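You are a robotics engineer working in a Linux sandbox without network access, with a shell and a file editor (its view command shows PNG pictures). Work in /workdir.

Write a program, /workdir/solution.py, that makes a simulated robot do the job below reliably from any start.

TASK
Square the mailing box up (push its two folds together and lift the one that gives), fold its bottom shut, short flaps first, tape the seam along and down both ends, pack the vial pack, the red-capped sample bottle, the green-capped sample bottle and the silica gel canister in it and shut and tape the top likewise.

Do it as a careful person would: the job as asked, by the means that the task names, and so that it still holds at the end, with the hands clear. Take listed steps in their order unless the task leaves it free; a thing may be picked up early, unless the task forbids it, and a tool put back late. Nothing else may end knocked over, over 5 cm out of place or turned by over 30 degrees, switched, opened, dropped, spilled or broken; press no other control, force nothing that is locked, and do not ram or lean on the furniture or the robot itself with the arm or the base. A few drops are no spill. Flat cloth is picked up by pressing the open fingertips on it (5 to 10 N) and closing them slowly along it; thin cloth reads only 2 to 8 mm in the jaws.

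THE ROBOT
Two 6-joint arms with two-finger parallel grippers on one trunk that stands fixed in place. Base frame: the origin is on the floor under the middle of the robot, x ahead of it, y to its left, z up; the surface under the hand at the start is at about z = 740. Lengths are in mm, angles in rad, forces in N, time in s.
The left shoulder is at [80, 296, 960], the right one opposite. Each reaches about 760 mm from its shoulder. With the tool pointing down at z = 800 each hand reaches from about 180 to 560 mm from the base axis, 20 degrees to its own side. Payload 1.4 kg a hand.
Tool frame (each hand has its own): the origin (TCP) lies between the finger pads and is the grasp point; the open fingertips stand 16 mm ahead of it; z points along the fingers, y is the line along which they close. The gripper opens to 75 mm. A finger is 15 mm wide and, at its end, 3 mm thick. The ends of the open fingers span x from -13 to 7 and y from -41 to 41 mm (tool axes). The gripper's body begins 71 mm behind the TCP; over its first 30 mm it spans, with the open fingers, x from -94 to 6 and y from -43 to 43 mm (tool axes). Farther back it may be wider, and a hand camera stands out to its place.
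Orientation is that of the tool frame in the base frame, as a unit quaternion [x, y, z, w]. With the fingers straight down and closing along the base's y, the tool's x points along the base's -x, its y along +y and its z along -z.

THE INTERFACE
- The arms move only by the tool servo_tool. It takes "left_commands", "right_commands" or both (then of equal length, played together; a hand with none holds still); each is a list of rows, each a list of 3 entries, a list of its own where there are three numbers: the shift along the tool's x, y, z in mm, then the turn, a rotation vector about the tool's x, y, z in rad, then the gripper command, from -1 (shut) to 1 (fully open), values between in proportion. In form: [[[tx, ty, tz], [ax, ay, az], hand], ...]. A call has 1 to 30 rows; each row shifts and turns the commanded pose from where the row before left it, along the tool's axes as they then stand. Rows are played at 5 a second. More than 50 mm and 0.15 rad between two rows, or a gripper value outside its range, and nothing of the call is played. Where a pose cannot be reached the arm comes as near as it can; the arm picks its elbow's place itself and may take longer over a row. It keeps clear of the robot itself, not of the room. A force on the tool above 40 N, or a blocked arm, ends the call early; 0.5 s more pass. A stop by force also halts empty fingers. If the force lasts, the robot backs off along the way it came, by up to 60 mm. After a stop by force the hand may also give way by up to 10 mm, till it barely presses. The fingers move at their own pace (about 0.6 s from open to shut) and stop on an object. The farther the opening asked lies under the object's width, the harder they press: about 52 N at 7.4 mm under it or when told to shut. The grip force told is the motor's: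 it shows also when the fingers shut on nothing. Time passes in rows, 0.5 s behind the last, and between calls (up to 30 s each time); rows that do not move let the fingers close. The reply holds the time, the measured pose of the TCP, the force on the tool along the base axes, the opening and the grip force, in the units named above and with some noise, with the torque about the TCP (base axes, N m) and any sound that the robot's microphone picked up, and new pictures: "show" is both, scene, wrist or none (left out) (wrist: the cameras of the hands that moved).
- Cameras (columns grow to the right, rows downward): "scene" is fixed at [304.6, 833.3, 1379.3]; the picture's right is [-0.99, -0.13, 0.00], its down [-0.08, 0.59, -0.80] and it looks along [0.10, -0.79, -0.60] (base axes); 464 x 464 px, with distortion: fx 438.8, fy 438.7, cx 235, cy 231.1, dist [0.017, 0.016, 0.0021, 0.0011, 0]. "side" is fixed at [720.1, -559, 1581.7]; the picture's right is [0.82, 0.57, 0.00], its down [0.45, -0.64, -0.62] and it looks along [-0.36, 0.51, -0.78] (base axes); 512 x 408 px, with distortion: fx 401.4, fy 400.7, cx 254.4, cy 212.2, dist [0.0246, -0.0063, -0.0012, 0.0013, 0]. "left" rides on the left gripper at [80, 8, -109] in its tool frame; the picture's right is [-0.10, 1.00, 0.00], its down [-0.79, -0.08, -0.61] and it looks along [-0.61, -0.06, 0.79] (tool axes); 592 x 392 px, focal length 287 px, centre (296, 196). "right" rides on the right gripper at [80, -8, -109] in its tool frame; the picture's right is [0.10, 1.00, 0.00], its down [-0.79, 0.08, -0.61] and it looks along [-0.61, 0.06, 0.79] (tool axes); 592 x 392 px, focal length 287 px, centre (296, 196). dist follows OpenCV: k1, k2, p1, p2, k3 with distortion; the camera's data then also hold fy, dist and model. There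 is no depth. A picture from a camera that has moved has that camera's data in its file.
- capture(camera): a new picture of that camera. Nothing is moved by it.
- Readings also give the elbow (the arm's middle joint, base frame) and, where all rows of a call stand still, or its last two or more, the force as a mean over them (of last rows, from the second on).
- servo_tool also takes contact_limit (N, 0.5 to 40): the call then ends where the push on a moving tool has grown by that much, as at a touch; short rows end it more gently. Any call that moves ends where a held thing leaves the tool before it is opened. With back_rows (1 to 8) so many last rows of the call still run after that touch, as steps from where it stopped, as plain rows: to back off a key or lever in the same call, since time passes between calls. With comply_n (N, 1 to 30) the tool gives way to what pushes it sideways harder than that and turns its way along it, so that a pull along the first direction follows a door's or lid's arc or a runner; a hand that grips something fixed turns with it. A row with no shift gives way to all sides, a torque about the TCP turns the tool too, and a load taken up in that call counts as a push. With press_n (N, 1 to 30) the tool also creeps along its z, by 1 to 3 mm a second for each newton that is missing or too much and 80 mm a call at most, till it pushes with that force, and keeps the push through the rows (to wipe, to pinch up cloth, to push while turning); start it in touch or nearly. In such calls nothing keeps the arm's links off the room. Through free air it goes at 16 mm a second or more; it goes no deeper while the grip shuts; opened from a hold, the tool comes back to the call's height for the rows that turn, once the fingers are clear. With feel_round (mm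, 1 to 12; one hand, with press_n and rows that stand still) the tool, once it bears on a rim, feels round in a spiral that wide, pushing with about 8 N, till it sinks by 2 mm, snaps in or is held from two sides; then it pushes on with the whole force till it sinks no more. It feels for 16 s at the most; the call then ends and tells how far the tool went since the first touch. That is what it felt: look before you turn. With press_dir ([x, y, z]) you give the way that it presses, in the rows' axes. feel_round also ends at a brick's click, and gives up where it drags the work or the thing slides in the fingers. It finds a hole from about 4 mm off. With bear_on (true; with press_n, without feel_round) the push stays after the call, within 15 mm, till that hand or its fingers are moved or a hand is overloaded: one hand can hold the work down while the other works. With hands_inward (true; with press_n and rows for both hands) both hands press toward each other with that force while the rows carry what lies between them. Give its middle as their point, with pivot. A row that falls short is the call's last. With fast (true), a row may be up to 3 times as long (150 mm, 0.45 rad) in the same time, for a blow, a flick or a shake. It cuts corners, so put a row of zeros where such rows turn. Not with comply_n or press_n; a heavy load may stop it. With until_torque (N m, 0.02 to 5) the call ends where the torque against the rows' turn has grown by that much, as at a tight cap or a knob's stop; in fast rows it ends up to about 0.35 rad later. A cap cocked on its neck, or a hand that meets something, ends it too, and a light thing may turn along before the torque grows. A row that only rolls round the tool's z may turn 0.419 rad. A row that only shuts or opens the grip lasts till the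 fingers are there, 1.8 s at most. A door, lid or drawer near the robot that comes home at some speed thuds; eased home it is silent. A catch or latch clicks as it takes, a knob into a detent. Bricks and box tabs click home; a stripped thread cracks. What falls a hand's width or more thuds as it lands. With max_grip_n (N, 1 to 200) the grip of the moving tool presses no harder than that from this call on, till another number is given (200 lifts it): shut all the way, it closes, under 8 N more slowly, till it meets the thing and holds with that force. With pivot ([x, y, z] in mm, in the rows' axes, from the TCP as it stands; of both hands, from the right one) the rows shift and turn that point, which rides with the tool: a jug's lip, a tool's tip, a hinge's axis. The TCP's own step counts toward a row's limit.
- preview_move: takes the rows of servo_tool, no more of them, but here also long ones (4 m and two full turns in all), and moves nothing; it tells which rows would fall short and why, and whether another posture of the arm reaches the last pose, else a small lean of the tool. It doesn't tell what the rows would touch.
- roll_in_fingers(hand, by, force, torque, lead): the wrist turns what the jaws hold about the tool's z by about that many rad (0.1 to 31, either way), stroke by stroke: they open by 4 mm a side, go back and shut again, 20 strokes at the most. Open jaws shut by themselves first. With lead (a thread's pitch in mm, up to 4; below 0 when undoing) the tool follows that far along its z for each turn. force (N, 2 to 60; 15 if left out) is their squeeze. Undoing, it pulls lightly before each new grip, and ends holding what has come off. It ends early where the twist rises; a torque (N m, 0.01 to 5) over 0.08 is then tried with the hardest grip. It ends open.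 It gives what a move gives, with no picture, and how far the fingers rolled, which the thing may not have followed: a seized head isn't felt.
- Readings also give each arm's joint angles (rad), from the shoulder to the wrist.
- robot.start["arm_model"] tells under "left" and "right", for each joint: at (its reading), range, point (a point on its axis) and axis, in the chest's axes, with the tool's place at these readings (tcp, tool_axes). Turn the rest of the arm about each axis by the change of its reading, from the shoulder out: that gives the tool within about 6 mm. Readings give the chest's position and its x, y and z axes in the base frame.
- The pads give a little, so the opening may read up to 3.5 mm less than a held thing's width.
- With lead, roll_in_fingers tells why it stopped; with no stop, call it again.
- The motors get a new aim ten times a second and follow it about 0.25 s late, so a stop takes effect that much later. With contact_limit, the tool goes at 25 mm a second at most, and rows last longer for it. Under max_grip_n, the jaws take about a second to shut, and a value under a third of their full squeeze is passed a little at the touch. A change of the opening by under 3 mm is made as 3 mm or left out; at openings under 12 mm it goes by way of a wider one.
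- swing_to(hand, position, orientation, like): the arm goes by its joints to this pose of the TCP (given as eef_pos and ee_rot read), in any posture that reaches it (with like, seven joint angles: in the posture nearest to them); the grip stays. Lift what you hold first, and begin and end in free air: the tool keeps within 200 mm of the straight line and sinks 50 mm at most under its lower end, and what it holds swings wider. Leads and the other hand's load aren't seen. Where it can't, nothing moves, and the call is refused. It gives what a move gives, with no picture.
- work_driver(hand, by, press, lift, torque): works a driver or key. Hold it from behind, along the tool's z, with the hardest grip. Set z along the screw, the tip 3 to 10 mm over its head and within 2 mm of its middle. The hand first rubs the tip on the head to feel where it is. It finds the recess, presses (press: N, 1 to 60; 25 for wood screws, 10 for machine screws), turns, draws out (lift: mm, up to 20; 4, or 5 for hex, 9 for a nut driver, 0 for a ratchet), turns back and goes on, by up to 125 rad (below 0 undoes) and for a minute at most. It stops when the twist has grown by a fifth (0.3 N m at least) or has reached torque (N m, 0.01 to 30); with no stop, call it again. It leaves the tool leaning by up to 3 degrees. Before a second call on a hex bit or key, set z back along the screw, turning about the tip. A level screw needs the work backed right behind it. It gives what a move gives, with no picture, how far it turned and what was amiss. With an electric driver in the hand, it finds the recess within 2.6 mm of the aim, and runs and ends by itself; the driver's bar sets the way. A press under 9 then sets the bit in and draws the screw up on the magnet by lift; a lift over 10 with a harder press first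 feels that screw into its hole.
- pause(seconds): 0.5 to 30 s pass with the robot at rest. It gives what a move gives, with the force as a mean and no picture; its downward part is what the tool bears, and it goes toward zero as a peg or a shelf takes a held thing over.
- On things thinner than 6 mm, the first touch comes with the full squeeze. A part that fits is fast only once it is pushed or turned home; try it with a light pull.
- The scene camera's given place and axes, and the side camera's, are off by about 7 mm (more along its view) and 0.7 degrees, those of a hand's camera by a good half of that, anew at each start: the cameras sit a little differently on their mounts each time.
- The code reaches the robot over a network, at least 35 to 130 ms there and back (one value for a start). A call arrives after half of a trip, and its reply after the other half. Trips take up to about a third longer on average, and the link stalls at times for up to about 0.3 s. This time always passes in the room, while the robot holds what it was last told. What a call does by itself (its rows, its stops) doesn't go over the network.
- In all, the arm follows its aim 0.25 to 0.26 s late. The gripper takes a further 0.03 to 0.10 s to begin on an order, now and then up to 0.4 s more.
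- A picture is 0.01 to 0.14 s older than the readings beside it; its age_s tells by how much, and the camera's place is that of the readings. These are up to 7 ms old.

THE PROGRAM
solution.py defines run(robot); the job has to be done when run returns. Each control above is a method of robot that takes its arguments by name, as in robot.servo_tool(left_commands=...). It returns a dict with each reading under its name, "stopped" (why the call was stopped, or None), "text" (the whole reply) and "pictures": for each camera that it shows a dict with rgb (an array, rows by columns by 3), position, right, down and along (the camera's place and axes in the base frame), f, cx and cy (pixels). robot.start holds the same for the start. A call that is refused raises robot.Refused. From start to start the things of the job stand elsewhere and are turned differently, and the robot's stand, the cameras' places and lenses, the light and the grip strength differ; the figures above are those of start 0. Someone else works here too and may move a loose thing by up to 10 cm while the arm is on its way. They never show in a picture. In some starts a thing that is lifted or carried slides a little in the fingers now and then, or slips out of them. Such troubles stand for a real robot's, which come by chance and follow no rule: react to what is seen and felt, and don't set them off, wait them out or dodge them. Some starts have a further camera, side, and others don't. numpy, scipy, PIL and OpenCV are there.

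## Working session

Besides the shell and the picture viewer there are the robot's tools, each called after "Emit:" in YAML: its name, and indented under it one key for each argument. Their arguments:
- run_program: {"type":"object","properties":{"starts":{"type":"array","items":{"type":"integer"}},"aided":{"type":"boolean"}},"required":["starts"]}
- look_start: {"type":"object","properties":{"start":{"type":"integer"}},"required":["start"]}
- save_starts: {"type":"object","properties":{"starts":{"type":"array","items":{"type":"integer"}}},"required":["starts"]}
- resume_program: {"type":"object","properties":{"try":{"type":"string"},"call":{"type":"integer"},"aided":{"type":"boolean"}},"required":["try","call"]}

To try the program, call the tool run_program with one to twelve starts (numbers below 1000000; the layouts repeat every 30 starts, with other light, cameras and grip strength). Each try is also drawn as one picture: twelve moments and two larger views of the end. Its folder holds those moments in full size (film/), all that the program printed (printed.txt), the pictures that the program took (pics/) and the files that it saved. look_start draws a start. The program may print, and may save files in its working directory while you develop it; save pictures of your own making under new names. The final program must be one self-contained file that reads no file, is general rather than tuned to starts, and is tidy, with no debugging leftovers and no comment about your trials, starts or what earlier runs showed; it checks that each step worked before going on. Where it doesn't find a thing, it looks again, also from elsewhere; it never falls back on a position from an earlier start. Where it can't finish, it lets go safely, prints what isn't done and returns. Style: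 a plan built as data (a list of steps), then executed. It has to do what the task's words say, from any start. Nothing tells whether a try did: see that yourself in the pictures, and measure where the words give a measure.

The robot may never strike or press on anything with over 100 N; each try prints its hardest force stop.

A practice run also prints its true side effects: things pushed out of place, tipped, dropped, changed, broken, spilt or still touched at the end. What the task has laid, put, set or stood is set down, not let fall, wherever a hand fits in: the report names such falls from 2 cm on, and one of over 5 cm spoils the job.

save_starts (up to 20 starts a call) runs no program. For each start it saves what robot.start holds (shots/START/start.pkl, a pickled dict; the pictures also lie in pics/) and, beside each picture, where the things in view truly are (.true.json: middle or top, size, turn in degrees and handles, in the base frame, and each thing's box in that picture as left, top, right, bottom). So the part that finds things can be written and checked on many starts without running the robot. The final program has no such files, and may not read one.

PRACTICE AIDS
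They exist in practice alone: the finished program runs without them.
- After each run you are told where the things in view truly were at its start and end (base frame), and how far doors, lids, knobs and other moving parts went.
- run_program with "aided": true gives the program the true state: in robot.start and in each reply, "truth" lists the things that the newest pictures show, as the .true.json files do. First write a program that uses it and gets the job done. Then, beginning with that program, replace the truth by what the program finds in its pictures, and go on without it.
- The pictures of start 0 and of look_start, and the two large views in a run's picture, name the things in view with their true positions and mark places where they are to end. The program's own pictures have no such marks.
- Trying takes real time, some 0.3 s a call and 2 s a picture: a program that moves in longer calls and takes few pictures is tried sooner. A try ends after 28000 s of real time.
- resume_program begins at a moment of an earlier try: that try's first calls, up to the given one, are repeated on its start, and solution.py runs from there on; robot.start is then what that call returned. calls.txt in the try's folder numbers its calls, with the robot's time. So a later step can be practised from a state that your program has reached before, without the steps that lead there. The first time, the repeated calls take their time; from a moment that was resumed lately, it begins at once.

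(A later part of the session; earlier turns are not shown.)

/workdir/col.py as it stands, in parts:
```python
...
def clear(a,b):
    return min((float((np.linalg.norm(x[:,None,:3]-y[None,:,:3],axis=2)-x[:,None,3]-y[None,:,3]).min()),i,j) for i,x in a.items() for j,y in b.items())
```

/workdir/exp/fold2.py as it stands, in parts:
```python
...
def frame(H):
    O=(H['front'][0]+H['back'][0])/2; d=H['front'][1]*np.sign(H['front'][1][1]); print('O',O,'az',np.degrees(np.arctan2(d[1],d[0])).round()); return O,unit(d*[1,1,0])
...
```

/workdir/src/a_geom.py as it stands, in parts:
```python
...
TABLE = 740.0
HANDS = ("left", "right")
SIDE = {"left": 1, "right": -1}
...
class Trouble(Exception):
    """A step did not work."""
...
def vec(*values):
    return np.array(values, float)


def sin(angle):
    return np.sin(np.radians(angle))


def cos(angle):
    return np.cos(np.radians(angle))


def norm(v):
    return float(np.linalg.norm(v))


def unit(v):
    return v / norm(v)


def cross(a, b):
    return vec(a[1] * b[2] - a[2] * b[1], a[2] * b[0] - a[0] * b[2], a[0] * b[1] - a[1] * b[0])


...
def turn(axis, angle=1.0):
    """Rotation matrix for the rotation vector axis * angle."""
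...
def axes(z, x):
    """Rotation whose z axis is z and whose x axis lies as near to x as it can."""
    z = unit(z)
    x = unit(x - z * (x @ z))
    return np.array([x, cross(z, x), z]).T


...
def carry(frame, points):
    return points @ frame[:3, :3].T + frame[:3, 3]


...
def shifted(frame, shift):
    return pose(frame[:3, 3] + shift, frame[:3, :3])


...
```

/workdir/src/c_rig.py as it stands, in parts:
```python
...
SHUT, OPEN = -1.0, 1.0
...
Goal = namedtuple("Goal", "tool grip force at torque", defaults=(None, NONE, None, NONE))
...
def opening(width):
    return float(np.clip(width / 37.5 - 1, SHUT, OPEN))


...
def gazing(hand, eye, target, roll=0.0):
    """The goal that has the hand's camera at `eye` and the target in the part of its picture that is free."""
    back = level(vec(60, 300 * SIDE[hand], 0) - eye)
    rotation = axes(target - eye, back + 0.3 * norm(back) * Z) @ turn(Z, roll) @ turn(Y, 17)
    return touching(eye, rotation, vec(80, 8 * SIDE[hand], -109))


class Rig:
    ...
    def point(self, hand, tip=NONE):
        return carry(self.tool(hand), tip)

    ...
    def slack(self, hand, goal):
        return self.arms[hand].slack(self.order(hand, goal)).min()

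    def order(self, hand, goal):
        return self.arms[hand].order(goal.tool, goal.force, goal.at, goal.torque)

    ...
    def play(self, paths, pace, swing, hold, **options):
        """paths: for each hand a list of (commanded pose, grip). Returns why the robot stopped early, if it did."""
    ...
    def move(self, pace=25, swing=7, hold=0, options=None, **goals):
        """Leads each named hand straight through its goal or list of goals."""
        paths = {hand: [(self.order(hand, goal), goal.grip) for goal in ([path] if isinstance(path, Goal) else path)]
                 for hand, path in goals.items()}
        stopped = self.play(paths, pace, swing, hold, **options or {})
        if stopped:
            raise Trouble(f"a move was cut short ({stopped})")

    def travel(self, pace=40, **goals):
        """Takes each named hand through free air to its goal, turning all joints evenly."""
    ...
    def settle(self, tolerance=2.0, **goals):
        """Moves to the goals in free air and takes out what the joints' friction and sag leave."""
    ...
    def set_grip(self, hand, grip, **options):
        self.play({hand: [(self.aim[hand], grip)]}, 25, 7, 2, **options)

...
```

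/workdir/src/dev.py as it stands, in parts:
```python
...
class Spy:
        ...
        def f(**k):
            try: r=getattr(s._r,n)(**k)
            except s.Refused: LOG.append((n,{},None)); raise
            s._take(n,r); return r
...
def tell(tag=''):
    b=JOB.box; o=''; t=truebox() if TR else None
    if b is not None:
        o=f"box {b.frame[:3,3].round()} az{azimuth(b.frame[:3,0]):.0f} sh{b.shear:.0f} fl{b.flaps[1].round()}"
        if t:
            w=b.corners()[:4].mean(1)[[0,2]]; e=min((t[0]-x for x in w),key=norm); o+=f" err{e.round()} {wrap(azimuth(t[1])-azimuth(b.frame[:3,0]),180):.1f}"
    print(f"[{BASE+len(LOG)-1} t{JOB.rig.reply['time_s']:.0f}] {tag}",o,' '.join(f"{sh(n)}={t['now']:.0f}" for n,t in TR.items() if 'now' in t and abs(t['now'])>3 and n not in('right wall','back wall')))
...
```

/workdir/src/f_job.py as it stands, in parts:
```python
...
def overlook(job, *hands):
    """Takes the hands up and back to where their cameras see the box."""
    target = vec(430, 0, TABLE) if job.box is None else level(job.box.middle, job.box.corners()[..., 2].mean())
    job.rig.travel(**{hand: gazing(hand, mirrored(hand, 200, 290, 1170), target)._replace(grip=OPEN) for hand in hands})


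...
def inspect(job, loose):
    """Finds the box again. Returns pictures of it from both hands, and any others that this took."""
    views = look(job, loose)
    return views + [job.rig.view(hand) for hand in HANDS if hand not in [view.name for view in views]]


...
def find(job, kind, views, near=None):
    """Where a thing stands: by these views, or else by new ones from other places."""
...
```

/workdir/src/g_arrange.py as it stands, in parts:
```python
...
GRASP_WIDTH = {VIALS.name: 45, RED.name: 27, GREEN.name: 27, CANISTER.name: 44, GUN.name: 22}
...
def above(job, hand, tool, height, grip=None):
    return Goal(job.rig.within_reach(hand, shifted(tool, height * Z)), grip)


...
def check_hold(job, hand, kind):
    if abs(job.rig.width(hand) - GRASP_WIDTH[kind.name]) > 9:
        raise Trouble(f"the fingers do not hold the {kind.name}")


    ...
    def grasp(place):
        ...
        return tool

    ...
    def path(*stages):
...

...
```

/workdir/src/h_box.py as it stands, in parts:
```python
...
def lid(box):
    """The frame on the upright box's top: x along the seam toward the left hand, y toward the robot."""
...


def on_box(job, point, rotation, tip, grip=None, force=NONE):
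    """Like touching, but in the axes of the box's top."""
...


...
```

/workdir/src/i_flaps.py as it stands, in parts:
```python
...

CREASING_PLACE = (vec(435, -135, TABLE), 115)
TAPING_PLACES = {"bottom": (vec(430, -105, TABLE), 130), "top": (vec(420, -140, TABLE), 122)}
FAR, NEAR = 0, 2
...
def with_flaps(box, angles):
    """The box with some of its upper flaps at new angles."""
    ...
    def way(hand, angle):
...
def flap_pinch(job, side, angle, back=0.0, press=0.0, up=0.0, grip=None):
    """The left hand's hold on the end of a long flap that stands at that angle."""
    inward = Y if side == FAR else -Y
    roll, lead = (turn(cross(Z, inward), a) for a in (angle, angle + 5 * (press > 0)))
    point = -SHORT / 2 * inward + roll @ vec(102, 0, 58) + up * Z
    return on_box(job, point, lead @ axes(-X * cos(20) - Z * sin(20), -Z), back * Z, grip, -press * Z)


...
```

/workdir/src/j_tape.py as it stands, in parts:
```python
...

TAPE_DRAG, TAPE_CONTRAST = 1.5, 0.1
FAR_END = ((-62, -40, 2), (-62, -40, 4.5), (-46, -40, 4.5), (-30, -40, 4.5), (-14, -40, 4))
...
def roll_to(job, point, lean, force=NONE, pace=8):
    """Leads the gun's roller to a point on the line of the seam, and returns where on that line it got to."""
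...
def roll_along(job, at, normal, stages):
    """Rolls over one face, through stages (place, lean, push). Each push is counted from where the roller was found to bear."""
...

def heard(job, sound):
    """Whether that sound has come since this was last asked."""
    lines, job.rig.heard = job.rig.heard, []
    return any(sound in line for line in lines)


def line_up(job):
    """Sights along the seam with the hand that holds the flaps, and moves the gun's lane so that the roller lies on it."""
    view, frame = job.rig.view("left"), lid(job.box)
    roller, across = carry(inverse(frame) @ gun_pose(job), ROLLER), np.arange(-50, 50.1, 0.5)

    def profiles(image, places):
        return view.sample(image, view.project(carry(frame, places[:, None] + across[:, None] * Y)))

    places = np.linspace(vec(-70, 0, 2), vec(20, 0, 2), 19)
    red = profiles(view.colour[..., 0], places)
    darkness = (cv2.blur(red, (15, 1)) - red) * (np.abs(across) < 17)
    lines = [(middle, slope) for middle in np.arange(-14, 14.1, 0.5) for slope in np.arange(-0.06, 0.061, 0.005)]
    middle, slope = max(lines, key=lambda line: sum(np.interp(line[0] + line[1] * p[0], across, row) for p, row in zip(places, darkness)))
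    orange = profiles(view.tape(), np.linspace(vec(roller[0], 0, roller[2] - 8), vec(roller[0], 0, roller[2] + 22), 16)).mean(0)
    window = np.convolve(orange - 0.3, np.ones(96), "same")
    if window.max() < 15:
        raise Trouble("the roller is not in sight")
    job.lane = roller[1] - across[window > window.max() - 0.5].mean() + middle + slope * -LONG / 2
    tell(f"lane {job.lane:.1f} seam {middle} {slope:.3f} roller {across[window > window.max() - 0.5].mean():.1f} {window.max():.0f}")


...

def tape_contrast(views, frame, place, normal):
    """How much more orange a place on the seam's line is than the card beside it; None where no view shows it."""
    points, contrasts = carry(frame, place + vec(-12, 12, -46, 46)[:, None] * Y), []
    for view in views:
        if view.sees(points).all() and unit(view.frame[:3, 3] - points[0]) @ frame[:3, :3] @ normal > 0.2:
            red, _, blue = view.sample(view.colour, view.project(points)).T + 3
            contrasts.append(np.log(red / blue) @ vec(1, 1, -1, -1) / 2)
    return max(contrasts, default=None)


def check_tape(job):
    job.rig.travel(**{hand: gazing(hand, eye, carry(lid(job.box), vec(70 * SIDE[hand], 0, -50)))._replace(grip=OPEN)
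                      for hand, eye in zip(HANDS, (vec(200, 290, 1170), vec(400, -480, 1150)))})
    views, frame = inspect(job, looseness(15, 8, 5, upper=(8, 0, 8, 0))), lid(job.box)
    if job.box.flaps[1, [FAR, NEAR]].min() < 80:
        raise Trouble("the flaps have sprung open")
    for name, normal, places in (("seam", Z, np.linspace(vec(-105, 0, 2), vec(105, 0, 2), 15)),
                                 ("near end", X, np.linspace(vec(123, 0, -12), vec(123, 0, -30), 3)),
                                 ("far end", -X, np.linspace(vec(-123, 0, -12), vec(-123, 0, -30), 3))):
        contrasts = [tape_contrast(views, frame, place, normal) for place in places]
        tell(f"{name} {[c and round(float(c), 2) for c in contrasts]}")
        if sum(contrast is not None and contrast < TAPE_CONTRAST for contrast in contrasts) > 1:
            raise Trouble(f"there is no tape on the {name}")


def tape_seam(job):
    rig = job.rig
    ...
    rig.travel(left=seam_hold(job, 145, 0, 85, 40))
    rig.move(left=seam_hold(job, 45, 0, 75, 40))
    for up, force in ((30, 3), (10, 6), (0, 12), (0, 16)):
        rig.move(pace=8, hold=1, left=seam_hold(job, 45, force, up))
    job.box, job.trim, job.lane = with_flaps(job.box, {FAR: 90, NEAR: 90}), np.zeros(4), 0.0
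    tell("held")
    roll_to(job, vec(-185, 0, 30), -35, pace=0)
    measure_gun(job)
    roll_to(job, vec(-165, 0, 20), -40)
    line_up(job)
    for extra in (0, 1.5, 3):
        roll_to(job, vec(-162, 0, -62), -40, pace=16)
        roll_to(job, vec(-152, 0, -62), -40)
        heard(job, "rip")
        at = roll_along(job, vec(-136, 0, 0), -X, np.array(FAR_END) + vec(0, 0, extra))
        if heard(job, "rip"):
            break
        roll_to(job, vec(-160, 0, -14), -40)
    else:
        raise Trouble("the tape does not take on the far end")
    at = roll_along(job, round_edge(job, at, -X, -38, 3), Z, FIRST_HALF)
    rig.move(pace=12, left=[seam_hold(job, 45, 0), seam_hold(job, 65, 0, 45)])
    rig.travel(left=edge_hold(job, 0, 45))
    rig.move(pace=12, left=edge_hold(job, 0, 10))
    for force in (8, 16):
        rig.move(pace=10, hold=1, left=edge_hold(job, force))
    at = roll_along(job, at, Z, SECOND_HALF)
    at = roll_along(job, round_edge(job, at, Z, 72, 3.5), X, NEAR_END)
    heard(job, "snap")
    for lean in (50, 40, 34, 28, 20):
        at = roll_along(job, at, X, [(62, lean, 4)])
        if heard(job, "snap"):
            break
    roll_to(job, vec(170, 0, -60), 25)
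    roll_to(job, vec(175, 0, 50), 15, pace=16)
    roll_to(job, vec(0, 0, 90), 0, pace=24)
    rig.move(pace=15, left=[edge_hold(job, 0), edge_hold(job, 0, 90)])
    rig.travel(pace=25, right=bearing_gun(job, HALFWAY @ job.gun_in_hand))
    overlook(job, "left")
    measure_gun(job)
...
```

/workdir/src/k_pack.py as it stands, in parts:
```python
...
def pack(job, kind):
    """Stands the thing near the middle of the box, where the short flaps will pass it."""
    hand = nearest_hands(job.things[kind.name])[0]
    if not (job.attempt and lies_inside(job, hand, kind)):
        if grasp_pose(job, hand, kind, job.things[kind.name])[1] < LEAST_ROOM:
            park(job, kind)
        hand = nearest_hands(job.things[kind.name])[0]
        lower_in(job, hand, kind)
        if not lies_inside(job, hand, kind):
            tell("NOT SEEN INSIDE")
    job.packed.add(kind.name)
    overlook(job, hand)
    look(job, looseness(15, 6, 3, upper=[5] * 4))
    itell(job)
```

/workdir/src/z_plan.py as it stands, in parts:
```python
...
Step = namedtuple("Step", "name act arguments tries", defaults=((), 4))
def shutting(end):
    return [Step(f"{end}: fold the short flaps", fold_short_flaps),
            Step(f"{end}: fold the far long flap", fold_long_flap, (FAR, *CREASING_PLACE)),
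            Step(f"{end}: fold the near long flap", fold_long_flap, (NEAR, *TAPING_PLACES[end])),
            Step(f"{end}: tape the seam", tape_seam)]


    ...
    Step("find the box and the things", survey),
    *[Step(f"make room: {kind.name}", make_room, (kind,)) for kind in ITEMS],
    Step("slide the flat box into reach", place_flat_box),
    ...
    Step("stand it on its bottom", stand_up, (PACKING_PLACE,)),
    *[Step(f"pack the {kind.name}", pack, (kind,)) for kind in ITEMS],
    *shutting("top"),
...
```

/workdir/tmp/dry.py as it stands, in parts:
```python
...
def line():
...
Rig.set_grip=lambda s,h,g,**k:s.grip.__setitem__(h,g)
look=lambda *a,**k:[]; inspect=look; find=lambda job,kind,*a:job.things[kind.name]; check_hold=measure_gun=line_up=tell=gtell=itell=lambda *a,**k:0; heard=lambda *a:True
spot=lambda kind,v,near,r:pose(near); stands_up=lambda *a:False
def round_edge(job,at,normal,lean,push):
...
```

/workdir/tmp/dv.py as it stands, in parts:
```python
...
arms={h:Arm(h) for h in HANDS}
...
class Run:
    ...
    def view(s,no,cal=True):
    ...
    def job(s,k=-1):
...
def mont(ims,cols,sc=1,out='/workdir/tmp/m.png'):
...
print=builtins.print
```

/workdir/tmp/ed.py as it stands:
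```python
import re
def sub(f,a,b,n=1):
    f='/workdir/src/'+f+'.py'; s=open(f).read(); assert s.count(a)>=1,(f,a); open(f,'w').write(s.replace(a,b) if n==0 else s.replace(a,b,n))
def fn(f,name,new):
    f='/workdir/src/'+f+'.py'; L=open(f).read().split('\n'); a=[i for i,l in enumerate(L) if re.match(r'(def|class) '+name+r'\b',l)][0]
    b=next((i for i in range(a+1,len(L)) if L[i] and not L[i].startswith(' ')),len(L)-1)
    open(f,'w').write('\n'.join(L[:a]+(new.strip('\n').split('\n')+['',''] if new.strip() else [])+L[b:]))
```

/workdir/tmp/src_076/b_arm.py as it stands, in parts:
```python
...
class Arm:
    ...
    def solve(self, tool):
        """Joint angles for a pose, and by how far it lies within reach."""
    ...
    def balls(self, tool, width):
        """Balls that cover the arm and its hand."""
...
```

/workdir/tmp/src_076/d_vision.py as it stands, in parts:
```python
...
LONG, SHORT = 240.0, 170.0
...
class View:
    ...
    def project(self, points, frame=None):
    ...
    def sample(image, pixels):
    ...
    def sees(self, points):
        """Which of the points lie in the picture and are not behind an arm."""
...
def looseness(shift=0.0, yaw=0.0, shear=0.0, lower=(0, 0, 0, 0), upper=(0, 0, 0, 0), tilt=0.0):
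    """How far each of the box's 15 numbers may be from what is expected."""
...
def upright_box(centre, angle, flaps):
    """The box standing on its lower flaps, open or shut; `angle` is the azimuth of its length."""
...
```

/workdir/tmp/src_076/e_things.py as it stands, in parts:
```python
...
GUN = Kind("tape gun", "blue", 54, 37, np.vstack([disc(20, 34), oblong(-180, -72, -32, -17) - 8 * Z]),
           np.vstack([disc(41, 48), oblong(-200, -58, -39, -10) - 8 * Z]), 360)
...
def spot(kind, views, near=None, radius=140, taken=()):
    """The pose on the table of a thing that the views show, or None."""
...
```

View /workdir/tmp/m.png

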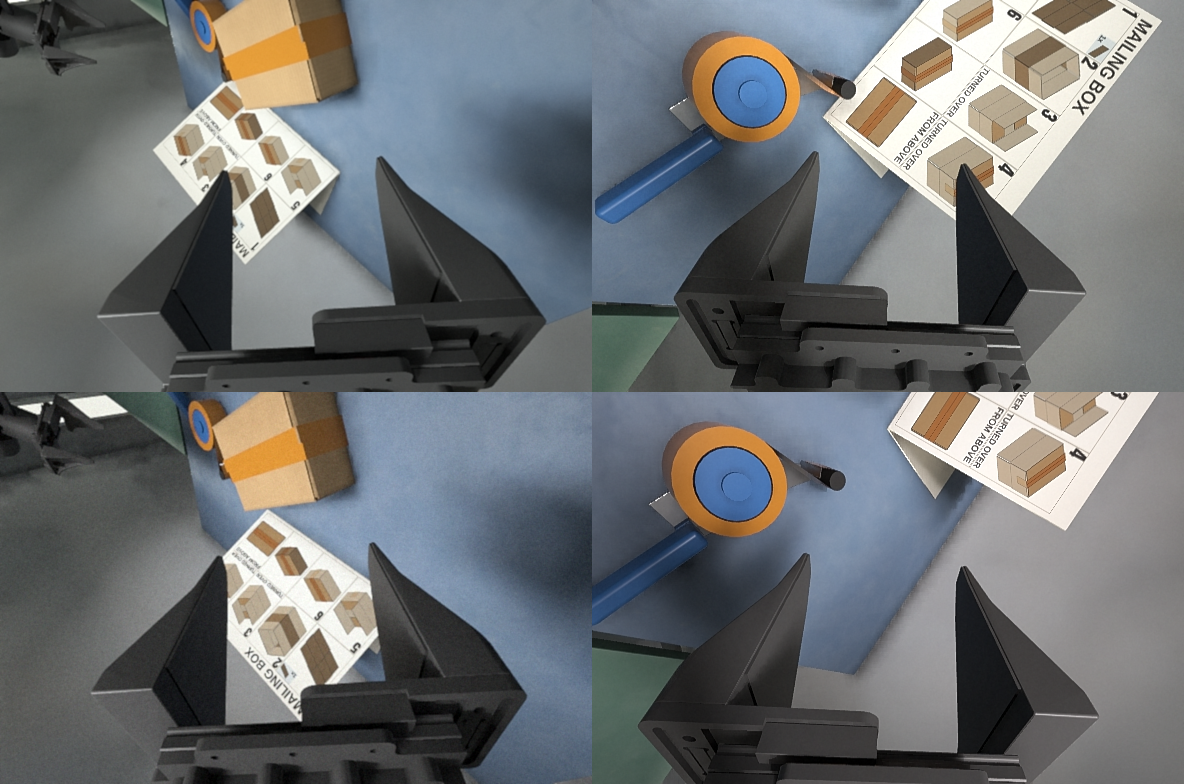

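```bash
cd /workdir && awk '/^\[5[0-9][0-9].*held/{f=1} f{print} /far end/{if(f)exit}' runs/077_start3/dev.txt | sed 's/box \[.*//' | cut -c1-110; cat > tmp/v5.py <<'E'
exec(open('/workdir/tmp/dv.py').read())
ims=[]
for r,no in (('77:3',584),('77:3',886)):
    R=Run(r); no=min((k for k in R.V if R.V[k][1]=='side'),key=lambda k:abs(k-no)); v=R.view(no); px=v.project(vec(424,-134,792)).astype(int); print(no,v.frame[:3,3])
    ims.append(cv2.resize(v.rgb[px[1]-60:px[1]+60,px[0]-60:px[0]+60],None,fx=4,fy=4,interpolation=cv2.INTER_CUBIC))
mont(ims,2)
E
python3 tmp/v5.py
```

```text
[528 t1087] held 
  -185 30 -35 0 0 [-183.   -3.   31.] [-184.   -5.   37.] l-37 sk1 ti-1 
  -165 20 -40 0 0 [-165.   -1.   23.] [-167.    4.   25.] l-40 sk-1 ti0 
[532 t1092] lane -4.9 seam 2.5 -0.005 roller 7.0 51 
  -162 -62 -40 0 0 [-162.   -5.  -60.] [-161.    0.  -57.] l-41 sk-1 ti1 
  -152 -62 -40 0 0 [-149.   -4.  -66.] [-149.    1.  -65.] l-42 sk-1 ti1 
  -136 -62 -40 2 2 [-134.   -4.  -57.] [-137.    1.  -55.] l-42 sk-1 ti1 
  -134 -62 -40 4 2 [-132.   -5.  -55.] [-136.   -1.  -54.] l-40 sk-1 ti0 r
  -132 -46 -40 4 2 [-132.   -7.  -42.] [-135.   -2.  -40.] l-40 sk-1 ti0 s
  -132 -30 -40 4 2 [-132.   -6.  -28.] [-136.   -3.  -26.] l-40 sk-1 ti-0 r
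  -132 -14 -40 4 2 [-132.   -7.  -13.] [-136.   -3.  -11.] l-40 sk0 ti1 r
  -132 -5 -38 3 2 [-128.   -7.    5.] [-130.   -4.    7.] l-40 sk0 ti1 r
  -132 -1 -38 3 2 [-116.   -2.   11.] [-118.    2.   13.] l-41 sk-2 ti1 
  -108 11 -32 2 -5 [-115.   -4.   10.] [-116.    1.   13.] l-29 sk-0 ti1 
  -95 10 -22 2 -7 [-106.   -9.    9.] [-107.   -4.   14.] l-21 sk2 ti1 
  -78 9 -12 2 -8 [-69.  -3.   9.] [-69.   1.  14.] l-15 sk-1 ti2 r
  -60 9 -5 2 -9 [-52.  -5.   9.] [-52.  -0.  13.] l-6 sk-1 ti2 r
  -30 9 0 2 -8 [-20.  -6.   9.] [-20.  -2.  14.] l-1 sk1 ti1 r
  0 9 5 2 -8 [11. -5.  9.] [10. -2. 14.] l4 sk2 ti1 r
  30 9 10 2 -8 [43. -6.  9.] [40.  1. 14.] l10 sk-1 ti2 r
  58 9 10 2 -8 [70. -5.  9.] [67.  0. 13.] l11 sk1 ti1 r
  82 9 15 2 -8 [95. -5.  9.] [93.  0. 14.] l15 sk1 ti1 r
  100 9 35 2 -7 [115.  -9.  10.] [113.  -2.  14.] l35 sk0 ti1 r
  108 10 55 2 -6 [123. -10.  10.] [121.  -5.  15.] l55 sk1 ti-0 
  112 10 68 2 -4 [135.  -7. -10.] [136.  -4.  -7.] l66 sk-0 ti1 r
  143 -10 72 2 -4 [162.  -5. -37.] [161.  -1. -36.] l71 sk1 ti1 
  162 -12 74 -3 -2 [149.  14. -18.] [149.  19. -18.] l80 sk7 ti2 
  149 -16 74 -6 -2 [134.  12. -19.] [136.  16. -16.] l80 sk5 ti2 
  134 -27 74 -6 -2 [132.  -8. -35.] [135.  -3. -32.] l75 sk-0 ti1 r
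  132 -38 74 -6 -2 [132.  -9. -42.] [136.  -4. -40.] l74 sk-0 ti-0 r
  132 -51 62 -6 -2 [132.  -9. -50.] [136.  -5. -47.] l64 sk-0 ti0 
  132 -64 62 -6 -2 [132.  -8. -61.] [137.  -4. -59.] l63 sk-0 ti1 s
  132 -62 50 -4 -2 [133.  -8. -64.] [136.  -3. -62.] l50 sk0 ti1 r
  133 -62 40 -4 -2 [134.  -6. -64.] [138.  -1. -62.] l40 sk1 ti1 s
  170 -60 25 0 0 [176.  -6. -59.] [178.  -0. -57.] l24 sk0 ti1 
  175 50 15 0 0 [178.  -7.  48.] [178.   0.  51.] l16 sk1 ti1 
  0 90 0 0 0 [-1. -4. 92.] [ 2.  4. 95.] l-0 sk-0 ti2 
[586 t1204] seam [0.92, 0.88, 0.87, 0.88, 0.88, 0.88, 0.88, 0.87, 0.87, 0.86, 0.88, 0.87, 0.88, 0.87, 0.88] 
[586 t1204] near end [None, None, None] 
[586 t1204] far end [0.02, 0.07, 0.07] 
584 [ 681.8 -489.3 1569.8]
886 [ 681.8 -489.3 1569.8]
```

View /workdir/tmp/m.png

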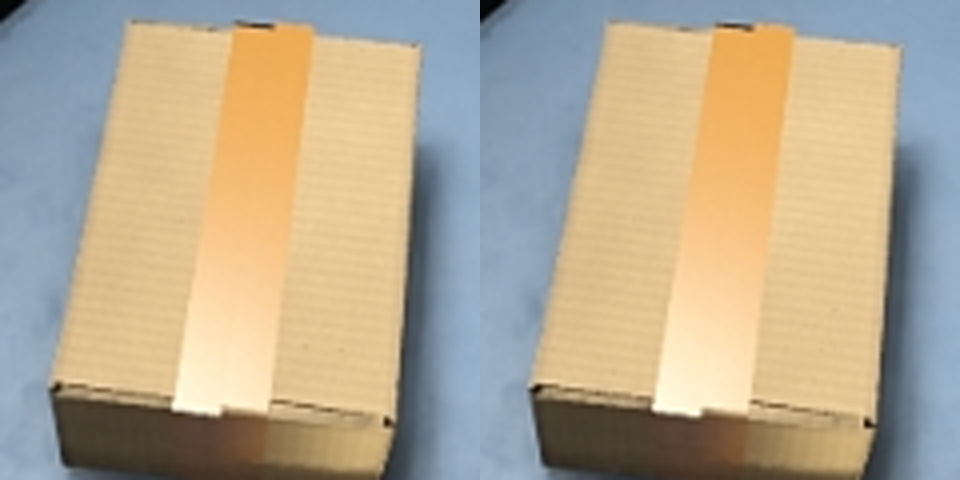

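```bash
cd /workdir && for s in 0 3 9 14 17 25; do grep "^  [-0-9]" runs/077_start$s/dev.txt | awk '{h=$NF; if(h!~/^[rs]+$/)h="-"; if($1==-185){printf "\n"} printf "%s",h; if($1<-125||$1>125) printf "(%s)",$2; printf " "}' | cut -c1-330 | head -3; echo; done; cat > tmp/v6.py <<'E'
exec(open('/workdir/tmp/dv.py').read())
R=Run('77:3'); j=R.job(-1); rig=j.rig
for hand in HANDS:
    res=[]
    for eye in np.stack(np.meshgrid(np.arange(150,560,40),np.arange(0,620,40)*SIDE[hand],np.arange(900,1200,50)),-1).reshape(-1,3):
      for roll in (-90,-60,-30,0,30,60,90):
        sc=[]
        for end in('bottom','top'):
            fl=np.full((2,4),90.); fl[0]=0 if end=='bottom' else 90; b=upright_box(*TAPING_PLACES[end],fl); f=lid(b); w=carry(f,vec(122*SIDE[hand],0,-40)); g=gazing(hand,eye*1.,carry(f,vec(70*SIDE[hand],0,-50)),roll)
            sl=rig.arms[hand].slack(g.tool).min()
            if sl<6: break
            B=rig.arms[hand].balls(g.tool,75); d=eye-w; col=(np.hypot(*(B[-34:,:2]-rig.arms[hand].base[:2]).T)-B[-34:,3]).min()
            low=(B[13:,2]-B[13:,3]).min(); bx=(np.linalg.norm(B[:,:3]-f[:3,3],axis=1)-B[:,3]).min()
            if col<125 or low<900 or bx<170 or norm(eye-b.middle)<330: break
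            sc.append((unit(d)@f[:3,0]*SIDE[hand],norm(d),sl,low))
        if len(sc)==2: res.append((min(s[0] for s in sc),eye,roll,np.array(sc).round(2).tolist()))
    for r in sorted(res,key=lambda r:-r[0])[:8]: print(hand,*r)
E
python3 tmp/v6.py
```

```text
-(30) -(20) -(-62) -(-62) -(-62) r(-62) -(-46) r(-30) r(-14) -(-2) r - r r r r r r r r - - -(-11) -(-12) -(-16) r(-27) -(-38) r(-51) -(-64) -(-62) s(-62) -(-60) -(50) - 


-(30) -(20) -(-62) -(-62) -(-62) -(-62) r(-46) r(-30) r(-14) r(-3) - - r r r r r r r r - - -(10) -(-12) r(-16) -(-27) r(-38) -(-51) -(-64) -(-62) s(-62) -(-60) -(50) - 
-(30) -(20) -(-62) -(-62) -(-62) r(-62) s(-46) r(-30) r(-14) r(-5) -(-1) - - r r r r r r r r - r -(-10) -(-12) -(-16) r(-27) r(-38) -(-51) s(-64) r(-62) s(-62) -(-60) -(50) - 


-(30) -(20) -(-62) -(-62) -(-62) r(-62) -(-46) r(-30) r(-14) r(-2) - - r r r r r r r r - - -(10) -(-12) r(-16) r(-27) -(-38) r(-51) -(-64) -(-62) s(-62) -(-60) -(50) - 
-(30) -(20) -(-62) -(-62) r(-62) s(-62) r(-46) -(-30) r(-14) r(-3) - - r r r r r r r r - - -(10) -(-12) r(-16) r(-27) -(-38) r(-51) s(-64) -(-62) s(-62) -(-60) -(50) - 


-(30) -(20) -(-62) -(-62) -(-62) -(-62) r(-46) r(-30) r(-14) -(-5) -(-1) -(3) r - r r r r r r r r - r -(-9) -(-12) r(-16) -(-27) r - - - s -(-60) -(50) - 


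-(30) -(20) -(-62) -(-62) -(-62) r(-62) -(-46) r(-30) r(-14) -(-1) r r r r r r r r r r - - -(11) -(-12) r(-16) - - r - - s -(-60) -(50) - 


-(30) -(20) -(-62) -(-62) -(-62) r(-62) -(-46) r(-30) r(-14) r(-4) -(0) - - r - r r r r r r - - -(10) -(-12) r(-16) -(-27) r(-38) -(-51) - - s(-62) -(-60) -(50) - 

left 0.9129766997811279 [230 360 950] 90 [[0.92, 395.97, 19.46, 928.22], [0.91, 441.09, 27.35, 924.73]]
left 0.9094320648841278 [230 320 950] 90 [[0.93, 358.71, 26.64, 927.95], [0.91, 405.51, 37.67, 924.28]]
left 0.9030043533256901 [230 280 950] 60 [[0.94, 322.1, 23.13, 918.99], [0.9, 370.83, 35.49, 900.27]]
left 0.9030043533256901 [230 280 950] 90 [[0.94, 322.1, 31.99, 927.72], [0.9, 370.83, 33.03, 923.57]]
left 0.8921188394276095 [230 240 950] 60 [[0.95, 286.4, 30.55, 917.59], [0.89, 337.34, 39.92, 901.71]]
left 0.8921188394276095 [230 240 950] 90 [[0.95, 286.4, 29.82, 927.52], [0.89, 337.34, 31.4, 921.54]]
left 0.8898838353034003 [190 200 950] 60 [[0.97, 273.55, 23.98, 911.22], [0.89, 323.88, 30.65, 915.41]]
left 0.8800084570914306 [270 320 950] 90 [[0.88, 347.2, 25.89, 928.0], [0.88, 394.98, 36.79, 922.24]]
right 0.268241439662208 [ 350 -440 1000] -90 [[0.27, 310.18, 10.11, 966.83], [0.31, 309.14, 18.31, 929.57]]
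right 0.2367872643706831 [ 390 -400 1100] 90 [[0.25, 316.25, 15.3, 916.39], [0.24, 348.81, 13.48, 933.0]]
right 0.2318251073412058 [ 350 -440 1100] 90 [[0.23, 358.9, 7.23, 912.52], [0.25, 380.75, 10.97, 924.69]]
right 0.21585237096800605 [ 430 -360 1100] 90 [[0.26, 278.59, 15.27, 922.62], [0.22, 323.69, 10.15, 938.37]]
right 0.18029029926074566 [ 310 -440  950] -90 [[0.18, 318.88, 21.45, 928.16], [0.25, 301.23, 33.01, 900.98]]
right 0.17296120212025423 [ 310 -440 1000] -90 [[0.17, 332.39, 16.41, 970.2], [0.23, 328.54, 24.13, 935.04]]
right 0.16307613808661955 [ 310 -440 1050] -90 [[0.16, 352.54, 8.7, 1003.31], [0.21, 360.75, 14.39, 972.14]]
right 0.15769859866223004 [ 350 -400 1100] 90 [[0.16, 333.29, 21.88, 915.64], [0.17, 361.72, 20.45, 931.8]]
```

```bash
cd /workdir && cat > tmp/v5.py <<'E'
exec(open('/workdir/tmp/dv.py').read())
ims=[]
for r,nos in (('77:9',(205,479,575,627)),('77:3',(532,733))):
    R=Run(r)
    for no in nos:
        no=min((k for k in R.V if R.V[k][1]=='left'),key=lambda k:abs(k-no)); v=R.view(no); print(r,no); ims.append(v.rgb[:300,100:500])
mont(ims,3)
E
python3 tmp/v5.py; grep -n "^  -165" runs/077_start9/dev.txt
```

```text
77:9 205
77:9 479
77:9 575
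77:9 627
77:3 532
77:3 733
22:  -165 20 -40 0 0 [-167.   -1.   25.] [-174.    8.   27.] l-40 sk-3 ti1 
84:  -165 20 -40 0 0 [-170.   -0.   27.] [-172.    5.   28.] l-40 sk-0 ti1 
121:  -165 20 -40 0 0 [-170.   -0.   28.] [-170.    8.   29.] l-40 sk-2 ti2 
125:  -165 20 -40 0 0 [-171.    1.   26.] [-173.    6.   27.] l-40 sk-2 ti-0 
154:  -165 20 -40 0 0 [-171.    0.   28.] [-173.    6.   29.] l-40 sk-1 ti1 
```

View /workdir/tmp/m.png

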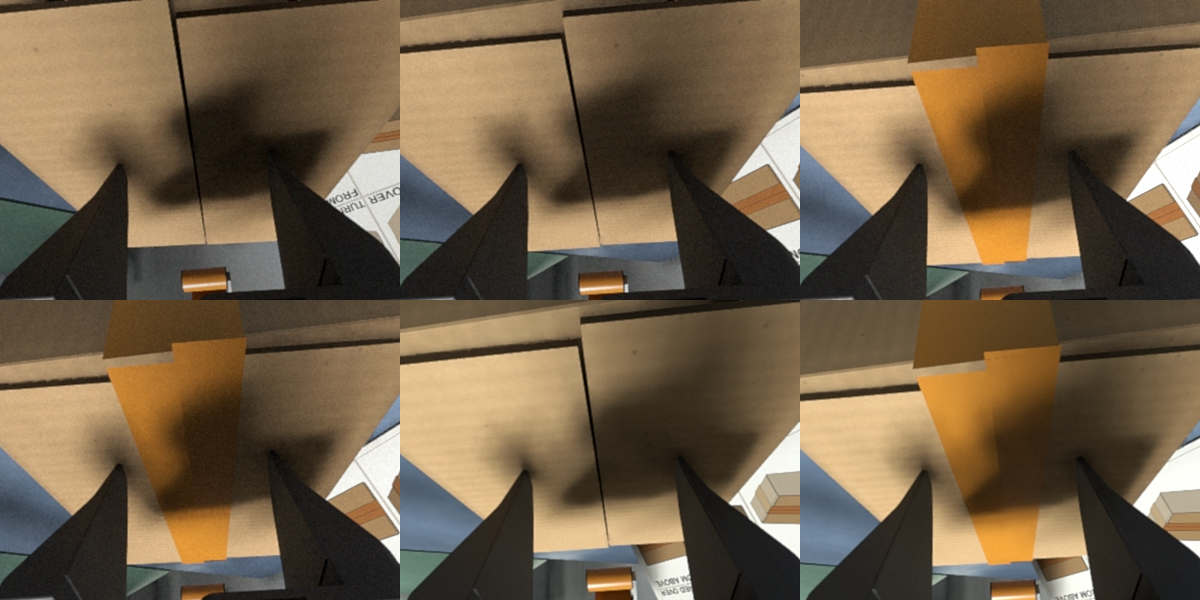

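```bash
cd /workdir && cp -r src tmp/src_077 && python3 - <<'E'
import sys; sys.path.insert(0,'tmp')
from ed import *
sub('i_flaps','''    point = -SHORT / 2 * inward + roll @ vec(102, 0, 58) + up * Z
    return on_box(job, point, lead @ axes(-X * cos(20) - Z * sin(20), -Z), back * Z, grip, -press * Z)''','''    point = -SHORT / 2 * inward + roll @ vec(106, 0, 55) + up * Z
    return on_box(job, point, lead @ axes(-X * cos(12) - Z * sin(12), -Z), back * Z, grip, -press * Z)''')
fn('g_arrange','take','''
def hover(job, hand, kind, grasp):
    """Brings the open fingers to just above the thing, looking at it on the way. Returns the pose for the grasp."""
    rig, height = job.rig, 130 if kind is GUN else 75
    for _ in range(6):
        expected = grasp(job.things[kind.name])
        rig.travel(**{hand: above(job, hand, expected, 170, OPEN)})
        rig.move(hold=1, **{hand: above(job, hand, expected, height, OPEN)})
        job.things[kind.name] = place = find(job, kind, [rig.view(hand)], job.things[kind.name][:3, 3])
        tool = grasp(place)
        if norm(tool[:3, 3] - expected[:3, 3]) < 20 and norm(rig.point(hand) - tool[:3, 3]) < height + 35:
            rig.move(**{hand: above(job, hand, tool, 65, opening(GRASP_WIDTH[kind.name] + 30))})
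            rig.settle(**{hand: Goal(shifted(tool, 36 * Z))})
            now = place if kind is GUN else spot(kind, [rig.view(hand)], place[:3, 3])
            tell(f"last look {None if now is None else now[:3, 3] - place[:3, 3]}")
            if now is not None and norm(now[:3, 3] - place[:3, 3]) < 8:
                return tool
        rig.move(**{hand: above(job, hand, rig.tool(hand), max(0, TABLE + 170 - rig.point(hand)[2]))})
    raise Trouble(f"the {kind.name} does not stay where it was seen")


def take(job, hand, kind, grasp, squeeze):
    """Shuts the fingers on the thing. `grasp` tells the tool's pose for the thing's place."""
    rig, tool = job.rig, hover(job, hand, kind, grasp)
    rig.play({hand: [(shifted(rig.aim[hand], -36 * Z), None)]}, 10, 4, 1)
    rig.set_grip(hand, SHUT, **squeeze)
    check_hold(job, hand, kind)
    job.loads[hand] = (kind, tool)
    return tool
''')
sub('k_pack','tell("NOT SEEN INSIDE")','raise Trouble(f"the {kind.name} is not to be seen in the box")')
sub('j_tape','roll_to(job, vec(-165, 0, 20), -40)','roll_to(job, vec(-165, 0, 4), -40)')
sub('j_tape','''    lines = [(middle, slope) for middle in np.arange(-14, 14.1, 0.5) for slope in np.arange(-0.06, 0.061, 0.005)]
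    middle, slope = max(lines, key=lambda line: sum(np.interp(line[0] + line[1] * p[0], across, row) for p, row in zip(places, darkness)))
''','''
    def evidence(line):
        offsets = line[0] + line[1] * places[:, 0]
        return sum(np.interp(offset, across, row) for offset, row in zip(offsets, darkness)) - (offsets ** 2).mean() - 2e4 * line[1] ** 2

    middle, slope = max(((m, s) for m in np.arange(-14, 14.1, 0.5) for s in np.arange(-0.06, 0.061, 0.005)), key=evidence)
''')
sub('j_tape','''def heard(job, sound):
    """Whether that sound has come since this was last asked."""
    lines, job.rig.heard = job.rig.heard, []
    return any(sound in line for line in lines)
''','''def rips(job):
    """How often the tape has been heard to come off the roll since it last parted."""
    return " ".join(job.rig.heard).split("snap")[-1].count("rip")
''')
sub('j_tape','''        heard(job, "rip")
        at = roll_along(job, vec(-136, 0, 0), -X, np.array(FAR_END) + vec(0, 0, extra))
        if heard(job, "rip"):''','''        rig.heard.clear()
        at = roll_along(job, vec(-136, 0, 0), -X, np.array(FAR_END) + vec(0, 0, extra))
        if rips(job) >= 2:''')
sub('j_tape','''    heard(job, "snap")
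''','''    rig.heard.clear()
''')
sub('j_tape','if heard(job, "snap"):','if any("snap" in line for line in rig.heard):')
E
python3 - <<'E'
exec(open('/workdir/tmp/dv.py').read())
R=Run('77:3')
for i in range(534,541): print(i,[l for l in R.log[i][1]['text'].split('\n') if l.startswith('heard')])
j=R.job(-1); rig=j.rig; hand='left'; res=[]
for eye in np.stack(np.meshgrid(np.arange(190,400,30),np.arange(130,420,30),np.arange(1040,1200,30)),-1).reshape(-1,3):
  for roll in (-30,0,30,60,90):
    sc=[]
    for end in('bottom','top'):
        fl=np.full((2,4),90.); fl[0]=0 if end=='bottom' else 90; b=upright_box(*TAPING_PLACES[end],fl); f=lid(b); w=carry(f,vec(122,0,-30)); g=gazing(hand,eye*1.,carry(f,vec(70,0,-50)),roll)
        sl=rig.arms[hand].slack(g.tool).min(); B=rig.arms[hand].balls(g.tool,75); d=eye-w; col=(np.hypot(*(B[-34:,:2]-rig.arms[hand].base[:2]).T)-B[-34:,3]).min()
        if sl<12 or col<135: break
        sc.append((unit(d)@f[:3,0],unit(eye-carry(f,vec(-105,0,0)))[2],norm(d),sl,col))
    if len(sc)==2: res.append((min(min(s[0]/.7,s[1]/.4) for s in sc),eye,roll,np.array(sc).round(2).tolist()))
for r in sorted(res,key=lambda r:-r[0])[:8]: print(hand,*r)
E
```

```text
534 []
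535 []
536 ['heard: rip']
537 ['heard: snap, rip']
538 ['heard: rip']
539 ['heard: rip']
540 ['heard: rip']
left 0.9567494695870757 [ 220  250 1160] 90 [[0.72, 0.41, 393.56, 17.4, 137.28], [0.67, 0.5, 469.93, 14.42, 136.88]]
left 0.9546822104398546 [ 220  220 1130] -30 [[0.74, 0.38, 353.86, 26.39, 159.21], [0.67, 0.49, 429.67, 19.37, 159.34]]
left 0.9546822104398546 [ 220  220 1130] 0 [[0.74, 0.38, 353.86, 20.24, 156.62], [0.67, 0.49, 429.67, 14.91, 156.44]]
left 0.9546822104398546 [ 220  220 1130] 30 [[0.74, 0.38, 353.86, 19.23, 153.57], [0.67, 0.49, 429.67, 14.88, 153.12]]
left 0.9546822104398546 [ 220  220 1130] 60 [[0.74, 0.38, 353.86, 22.68, 150.85], [0.67, 0.49, 429.67, 18.96, 150.24]]
left 0.9546822104398546 [ 220  220 1130] 90 [[0.74, 0.38, 353.86, 29.46, 149.18], [0.67, 0.49, 429.67, 25.94, 148.59]]
left 0.944158765614861 [ 190  190 1130] -30 [[0.74, 0.39, 347.87, 27.83, 149.64], [0.66, 0.49, 423.26, 22.27, 149.95]]
left 0.944158765614861 [ 190  190 1130] 0 [[0.74, 0.39, 347.87, 24.19, 147.27], [0.66, 0.49, 423.26, 19.24, 147.23]]
```

```bash
cd /workdir && python3 - <<'E'
import sys; sys.path.insert(0,'tmp')
from ed import *
sub('j_tape','if any("snap" in line for line in rig.heard):','if "".join(rig.heard).endswith("snap"):')
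fn('j_tape','tape_contrast','''
def tape_contrast(views, frame, place, normal):
    """How much a place on the seam's line differs in colour from the card beside it; None where no view shows it."""
    points, contrasts = carry(frame, place + vec(-12, 12, -46, 46)[:, None] * Y), []
    for view in views:
        if view.sees(points).all() and unit(view.frame[:3, 3] - points[0]) @ frame[:3, :3] @ normal > 0.2:
            red, green, blue = view.sample(view.colour, view.project(points)).T + 3
            contrasts.append(norm(np.log([red / blue, red / green]) @ vec(1, 1, -1, -1)) / 2)
    return max(contrasts, default=None)
''')
fn('j_tape','check_tape','''
def check_tape(job):
    """Looks at the seam and the near end. On the far end, which no hand can face, the tape was heard to take."""
    overlook(job, "right")
    job.rig.travel(left=gazing("left", vec(220, 220, 1130), carry(lid(job.box), vec(70, 0, -50))))
    views, frame = inspect(job, looseness(15, 8, 5, upper=(8, 0, 8, 0))), lid(job.box)
    if job.box.flaps[1, [FAR, NEAR]].min() < 70:
        raise Trouble("the flaps have sprung open")
    job.box = with_flaps(job.box, {FAR: 90, NEAR: 90})
    for name, normal, places in (("seam", Z, np.linspace(vec(-105, 0, 2), vec(105, 0, 2), 15)),
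                                 ("near end", X, np.linspace(vec(123, 0, -14), vec(123, 0, -32), 3))):
        contrasts = [tape_contrast(views, frame, place, normal) for place in places]
        tell(f"{name} {[c and round(float(c), 2) for c in contrasts]}")
        if sum(contrast is not None and contrast < TAPE_CONTRAST for contrast in contrasts) > 1:
            raise Trouble(f"there is no tape on the {name}")
''')
sub('j_tape','TAPE_DRAG, TAPE_CONTRAST = 1.5, 0.1','TAPE_DRAG, TAPE_CONTRAST = 1.5, 0.12')
sub('z_plan','Step(f"{end}: tape the seam", tape_seam)]','Step(f"{end}: tape the seam", tape_seam, tries=3)]')
sub('z_plan','make_room, (kind,))','make_room, (kind,), 7)')
sub('z_plan','pack, (kind,))','pack, (kind,), 7)')
E
sed -i 's/heard=lambda \*a:True/rips=lambda *a:2/; s/^spot=lambda kind,v,near,r:pose(near)/spot=lambda kind,v,near,r=0:pose(near)/' tmp/dry.py; ./bd; python3 tmp/dry.py 77:3 "stand it bottom"
cat > tmp/v7.py <<'E'
exec(open('/workdir/tmp/dv.py').read())
# line_up on saved pictures
for r in ('77:0','77:3','77:9','77:14','77:17','77:25'):
    R=Run(r); L=[l for l in open(R.d+'/dev.txt') if '] lane' in l]
    for l in L:
        no=int(l[1:].split()[0]); v=R.view(no); k=max(i for i,s in enumerate(R.snap) if s[0]<=no); j=R.job(k); fr=lid(j.box); across=np.arange(-50,50.1,.5)
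        places=np.linspace(vec(-70,0,2),vec(20,0,2),19); red=v.sample(v.colour[...,0],v.project(carry(fr,places[:,None]+across[:,None]*Y))); dk=(cv2.blur(red,(15,1))-red)*(np.abs(across)<17)
        def ev(line,lam=1):
            o=line[0]+line[1]*places[:,0]; return sum(np.interp(a,across,row) for a,row in zip(o,dk))-lam*((o**2).mean()+2e4*line[1]**2)
        b=max(((m,s) for m in np.arange(-14,14.1,.5) for s in np.arange(-.06,.061,.005)),key=ev); print(r,no,l.split('seam')[1].split('roller')[0],np.round(b,3).tolist(),round(ev(b,0)))
E
python3 tmp/v7.py
```

```text
stand it bottom up {'stand_up:105l j4': -6}
bottom: fold the short flaps {'fold_short_f:75r j4': -5}
bottom: fold the far long flap {}
bottom: fold the near long flap {}
bottom: tape the seam {}
tip it onto its side {}
stand it on its bottom {}
pack the vial pack {}
pack the red-capped sample bottle {}
pack the green-capped sample bottle {'lower_in:35r col': 105}
pack the silica gel canister {}
top: fold the short flaps {}
top: fold the far long flap {'fold_long_fl:125l j4': -3, 'let_flap_go:103l col': 110}
top: fold the near long flap {'fold_long_fl:125l shelf': 11, 'fold_long_fl:125l j4': -2, 'let_flap_go:103l col': 109}
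top: tape the seam {'tape_seam(136,-38,74)r shelf': 10, 'tape_seam:255l col': 108}
put the tape gun back {'put_gun_back:96l col': 108}
77:0 255  -0.5 -0.000  [-0.5, -0.0] 537
77:3 238  1.5 -0.000  [1.5, -0.0] 500
77:3 532  2.5 -0.005  [2.5, -0.005] 792
77:3 633  8.0 0.025  [-1.5, -0.0] -3
77:3 733  4.5 -0.050  [-1.5, -0.0] -6
77:3 834  10.0 0.060  [-0.5, -0.0] -3
77:9 205  2.5 -0.010  [2.5, -0.01] 607
77:9 479  4.5 -0.010  [4.5, -0.01] 681
77:9 627  -7.0 0.060  [0.5, -0.005] 6
77:14 251  -0.5 -0.000  [-0.5, -0.0] 622
77:17 255  2.0 -0.005  [2.0, -0.005] 807
77:25 228  -0.5 -0.005  [-0.5, -0.005] 977
```

```bash
cd /workdir && cat > tmp/v8.py <<'E'
exec(open('/workdir/tmp/dv.py').read())
R=Run('77:3'); j=R.job(-1); rig=j.rig; A=rig.arms['left']; A.errors=A.errors*0
def shelf(B):
    d=np.maximum(np.abs(B[:,:3]-vec(20,0,820))-vec(140,440,20),0); return (np.linalg.norm(d,axis=1)-B[:,3]).min()
def fp(side,angle,press,tilt,x,r):
    inward = Y if side == FAR else -Y
    roll, lead = (turn(cross(Z, inward), a) for a in (angle, angle + 5 * (press > 0)))
    return on_box(j, -SHORT / 2 * inward + roll @ vec(x, 0, r), lead @ axes(-X * cos(tilt) - Z * sin(tilt), -Z), 0*Z, None, -press * Z)
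fl=np.zeros((2,4)); fl[0]=90
for side,pl,ang in ((FAR,(435,-135),115),(FAR,(440,-165),115),(FAR,(440,-165),110),(NEAR,(420,-140),122),(NEAR,(420,-160),122),(NEAR,(425,-160),120)):
  j.box=upright_box(vec(*pl,740),ang,fl)
  for tilt,x,r in((20,102,58),(12,106,55),(16,108,54),(20,110,52)):
    o=[]
    for a,p in ((0,0),(0,7),(40,7),(78,7),(78,0)):
        O=rig.order('left',fp(side,a,p,tilt,x,r)); o.append(f"{np.degrees(A.solve(O)[0][3]):.0f}/{shelf(A.balls(O,3)[13:]):.0f}")
    print(side,pl,ang,tilt,x,r,*o,'overhang',round(r-16*sin(tilt)+13*cos(tilt)+(116.5-(x-16*cos(tilt)-13*sin(tilt)))*np.tan(np.radians(43+tilt))))
E
python3 tmp/v8.py
```

```text
0 (435, -135) 115 20 102 58 -30/216 -25/195 -51/101 -88/7 -93/23 overhang 131
0 (435, -135) 115 12 106 55 -49/184 -42/165 -63/87 -91/14 -98/27 overhang 106
0 (435, -135) 115 16 108 54 -40/197 -34/177 -58/92 -90/10 -97/24 overhang 108
0 (435, -135) 115 20 110 52 -32/210 -26/189 -53/98 -89/7 -95/22 overhang 110
0 (440, -165) 115 20 102 58 -30/220 -24/198 -48/105 -82/13 -88/29 overhang 131
0 (440, -165) 115 12 106 55 -48/189 -41/169 -59/91 -85/21 -93/34 overhang 106
0 (440, -165) 115 16 108 54 -39/201 -33/181 -55/96 -85/17 -91/31 overhang 108
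0 (440, -165) 115 20 110 52 -31/214 -25/192 -50/101 -84/14 -90/29 overhang 110
0 (440, -165) 110 20 102 58 -25/238 -20/216 -47/115 -82/26 -88/41 overhang 131
0 (440, -165) 110 12 106 55 -43/208 -37/188 -58/104 -84/36 -92/49 overhang 106
0 (440, -165) 110 16 108 54 -35/220 -29/199 -53/108 -84/31 -91/45 overhang 108
0 (440, -165) 110 20 110 52 -26/232 -21/210 -48/112 -83/27 -89/42 overhang 110
2 (420, -140) 122 20 102 58 -43/45 -35/17 -50/31 -83/48 -86/58 overhang 131
2 (420, -140) 122 12 106 55 -62/42 -53/17 -66/19 -90/31 -95/42 overhang 106
2 (420, -140) 122 16 108 54 -53/40 -45/15 -59/21 -88/35 -92/46 overhang 108
2 (420, -140) 122 20 110 52 -45/39 -37/13 -52/23 -86/39 -88/49 overhang 110
2 (420, -160) 122 20 102 58 -42/45 -33/18 -49/31 -81/47 -84/58 overhang 131
2 (420, -160) 122 12 106 55 -60/42 -51/18 -64/19 -87/31 -92/42 overhang 106
2 (420, -160) 122 16 108 54 -52/40 -43/16 -57/21 -85/35 -89/46 overhang 108
2 (420, -160) 122 20 110 52 -44/39 -36/14 -51/24 -83/38 -86/49 overhang 110
2 (425, -160) 120 20 102 58 -42/55 -33/27 -48/42 -79/58 -82/69 overhang 131
2 (425, -160) 120 12 106 55 -60/53 -51/27 -63/30 -85/41 -90/52 overhang 106
2 (425, -160) 120 16 108 54 -52/51 -43/25 -56/32 -83/46 -87/56 overhang 108
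2 (425, -160) 120 20 110 52 -44/50 -36/23 -50/34 -81/49 -84/60 overhang 110
```

```bash
cd /workdir && python3 - <<'E'
import sys; sys.path.insert(0,'tmp')
from ed import *
sub('i_flaps','vec(106, 0, 55)','vec(109, 0, 52)')
sub('i_flaps','-X * cos(12) - Z * sin(12)','-X * cos(19) - Z * sin(19)')
sub('i_flaps','CREASING_PLACE = (vec(435, -135, TABLE), 115)','CREASING_PLACE = (vec(437, -152, TABLE), 114)')
E
./bd; python3 tmp/dry.py 77:3 "stand it bottom" | grep -v "{}"
```

```text
stand it bottom up {'stand_up:105l j4': -6}
bottom: fold the short flaps {'fold_short_f:75r j4': -5}
pack the green-capped sample bottle {'lower_in:35r col': 105}
top: fold the far long flap {'let_flap_go:103l col': 110}
top: fold the near long flap {'fold_long_fl:125l shelf': 9, 'let_flap_go:103l col': 109}
top: tape the seam {'tape_seam(136,-38,74)r shelf': 10, 'tape_seam:255l col': 108}
put the tape gun back {'put_gun_back:96l col': 108}
```

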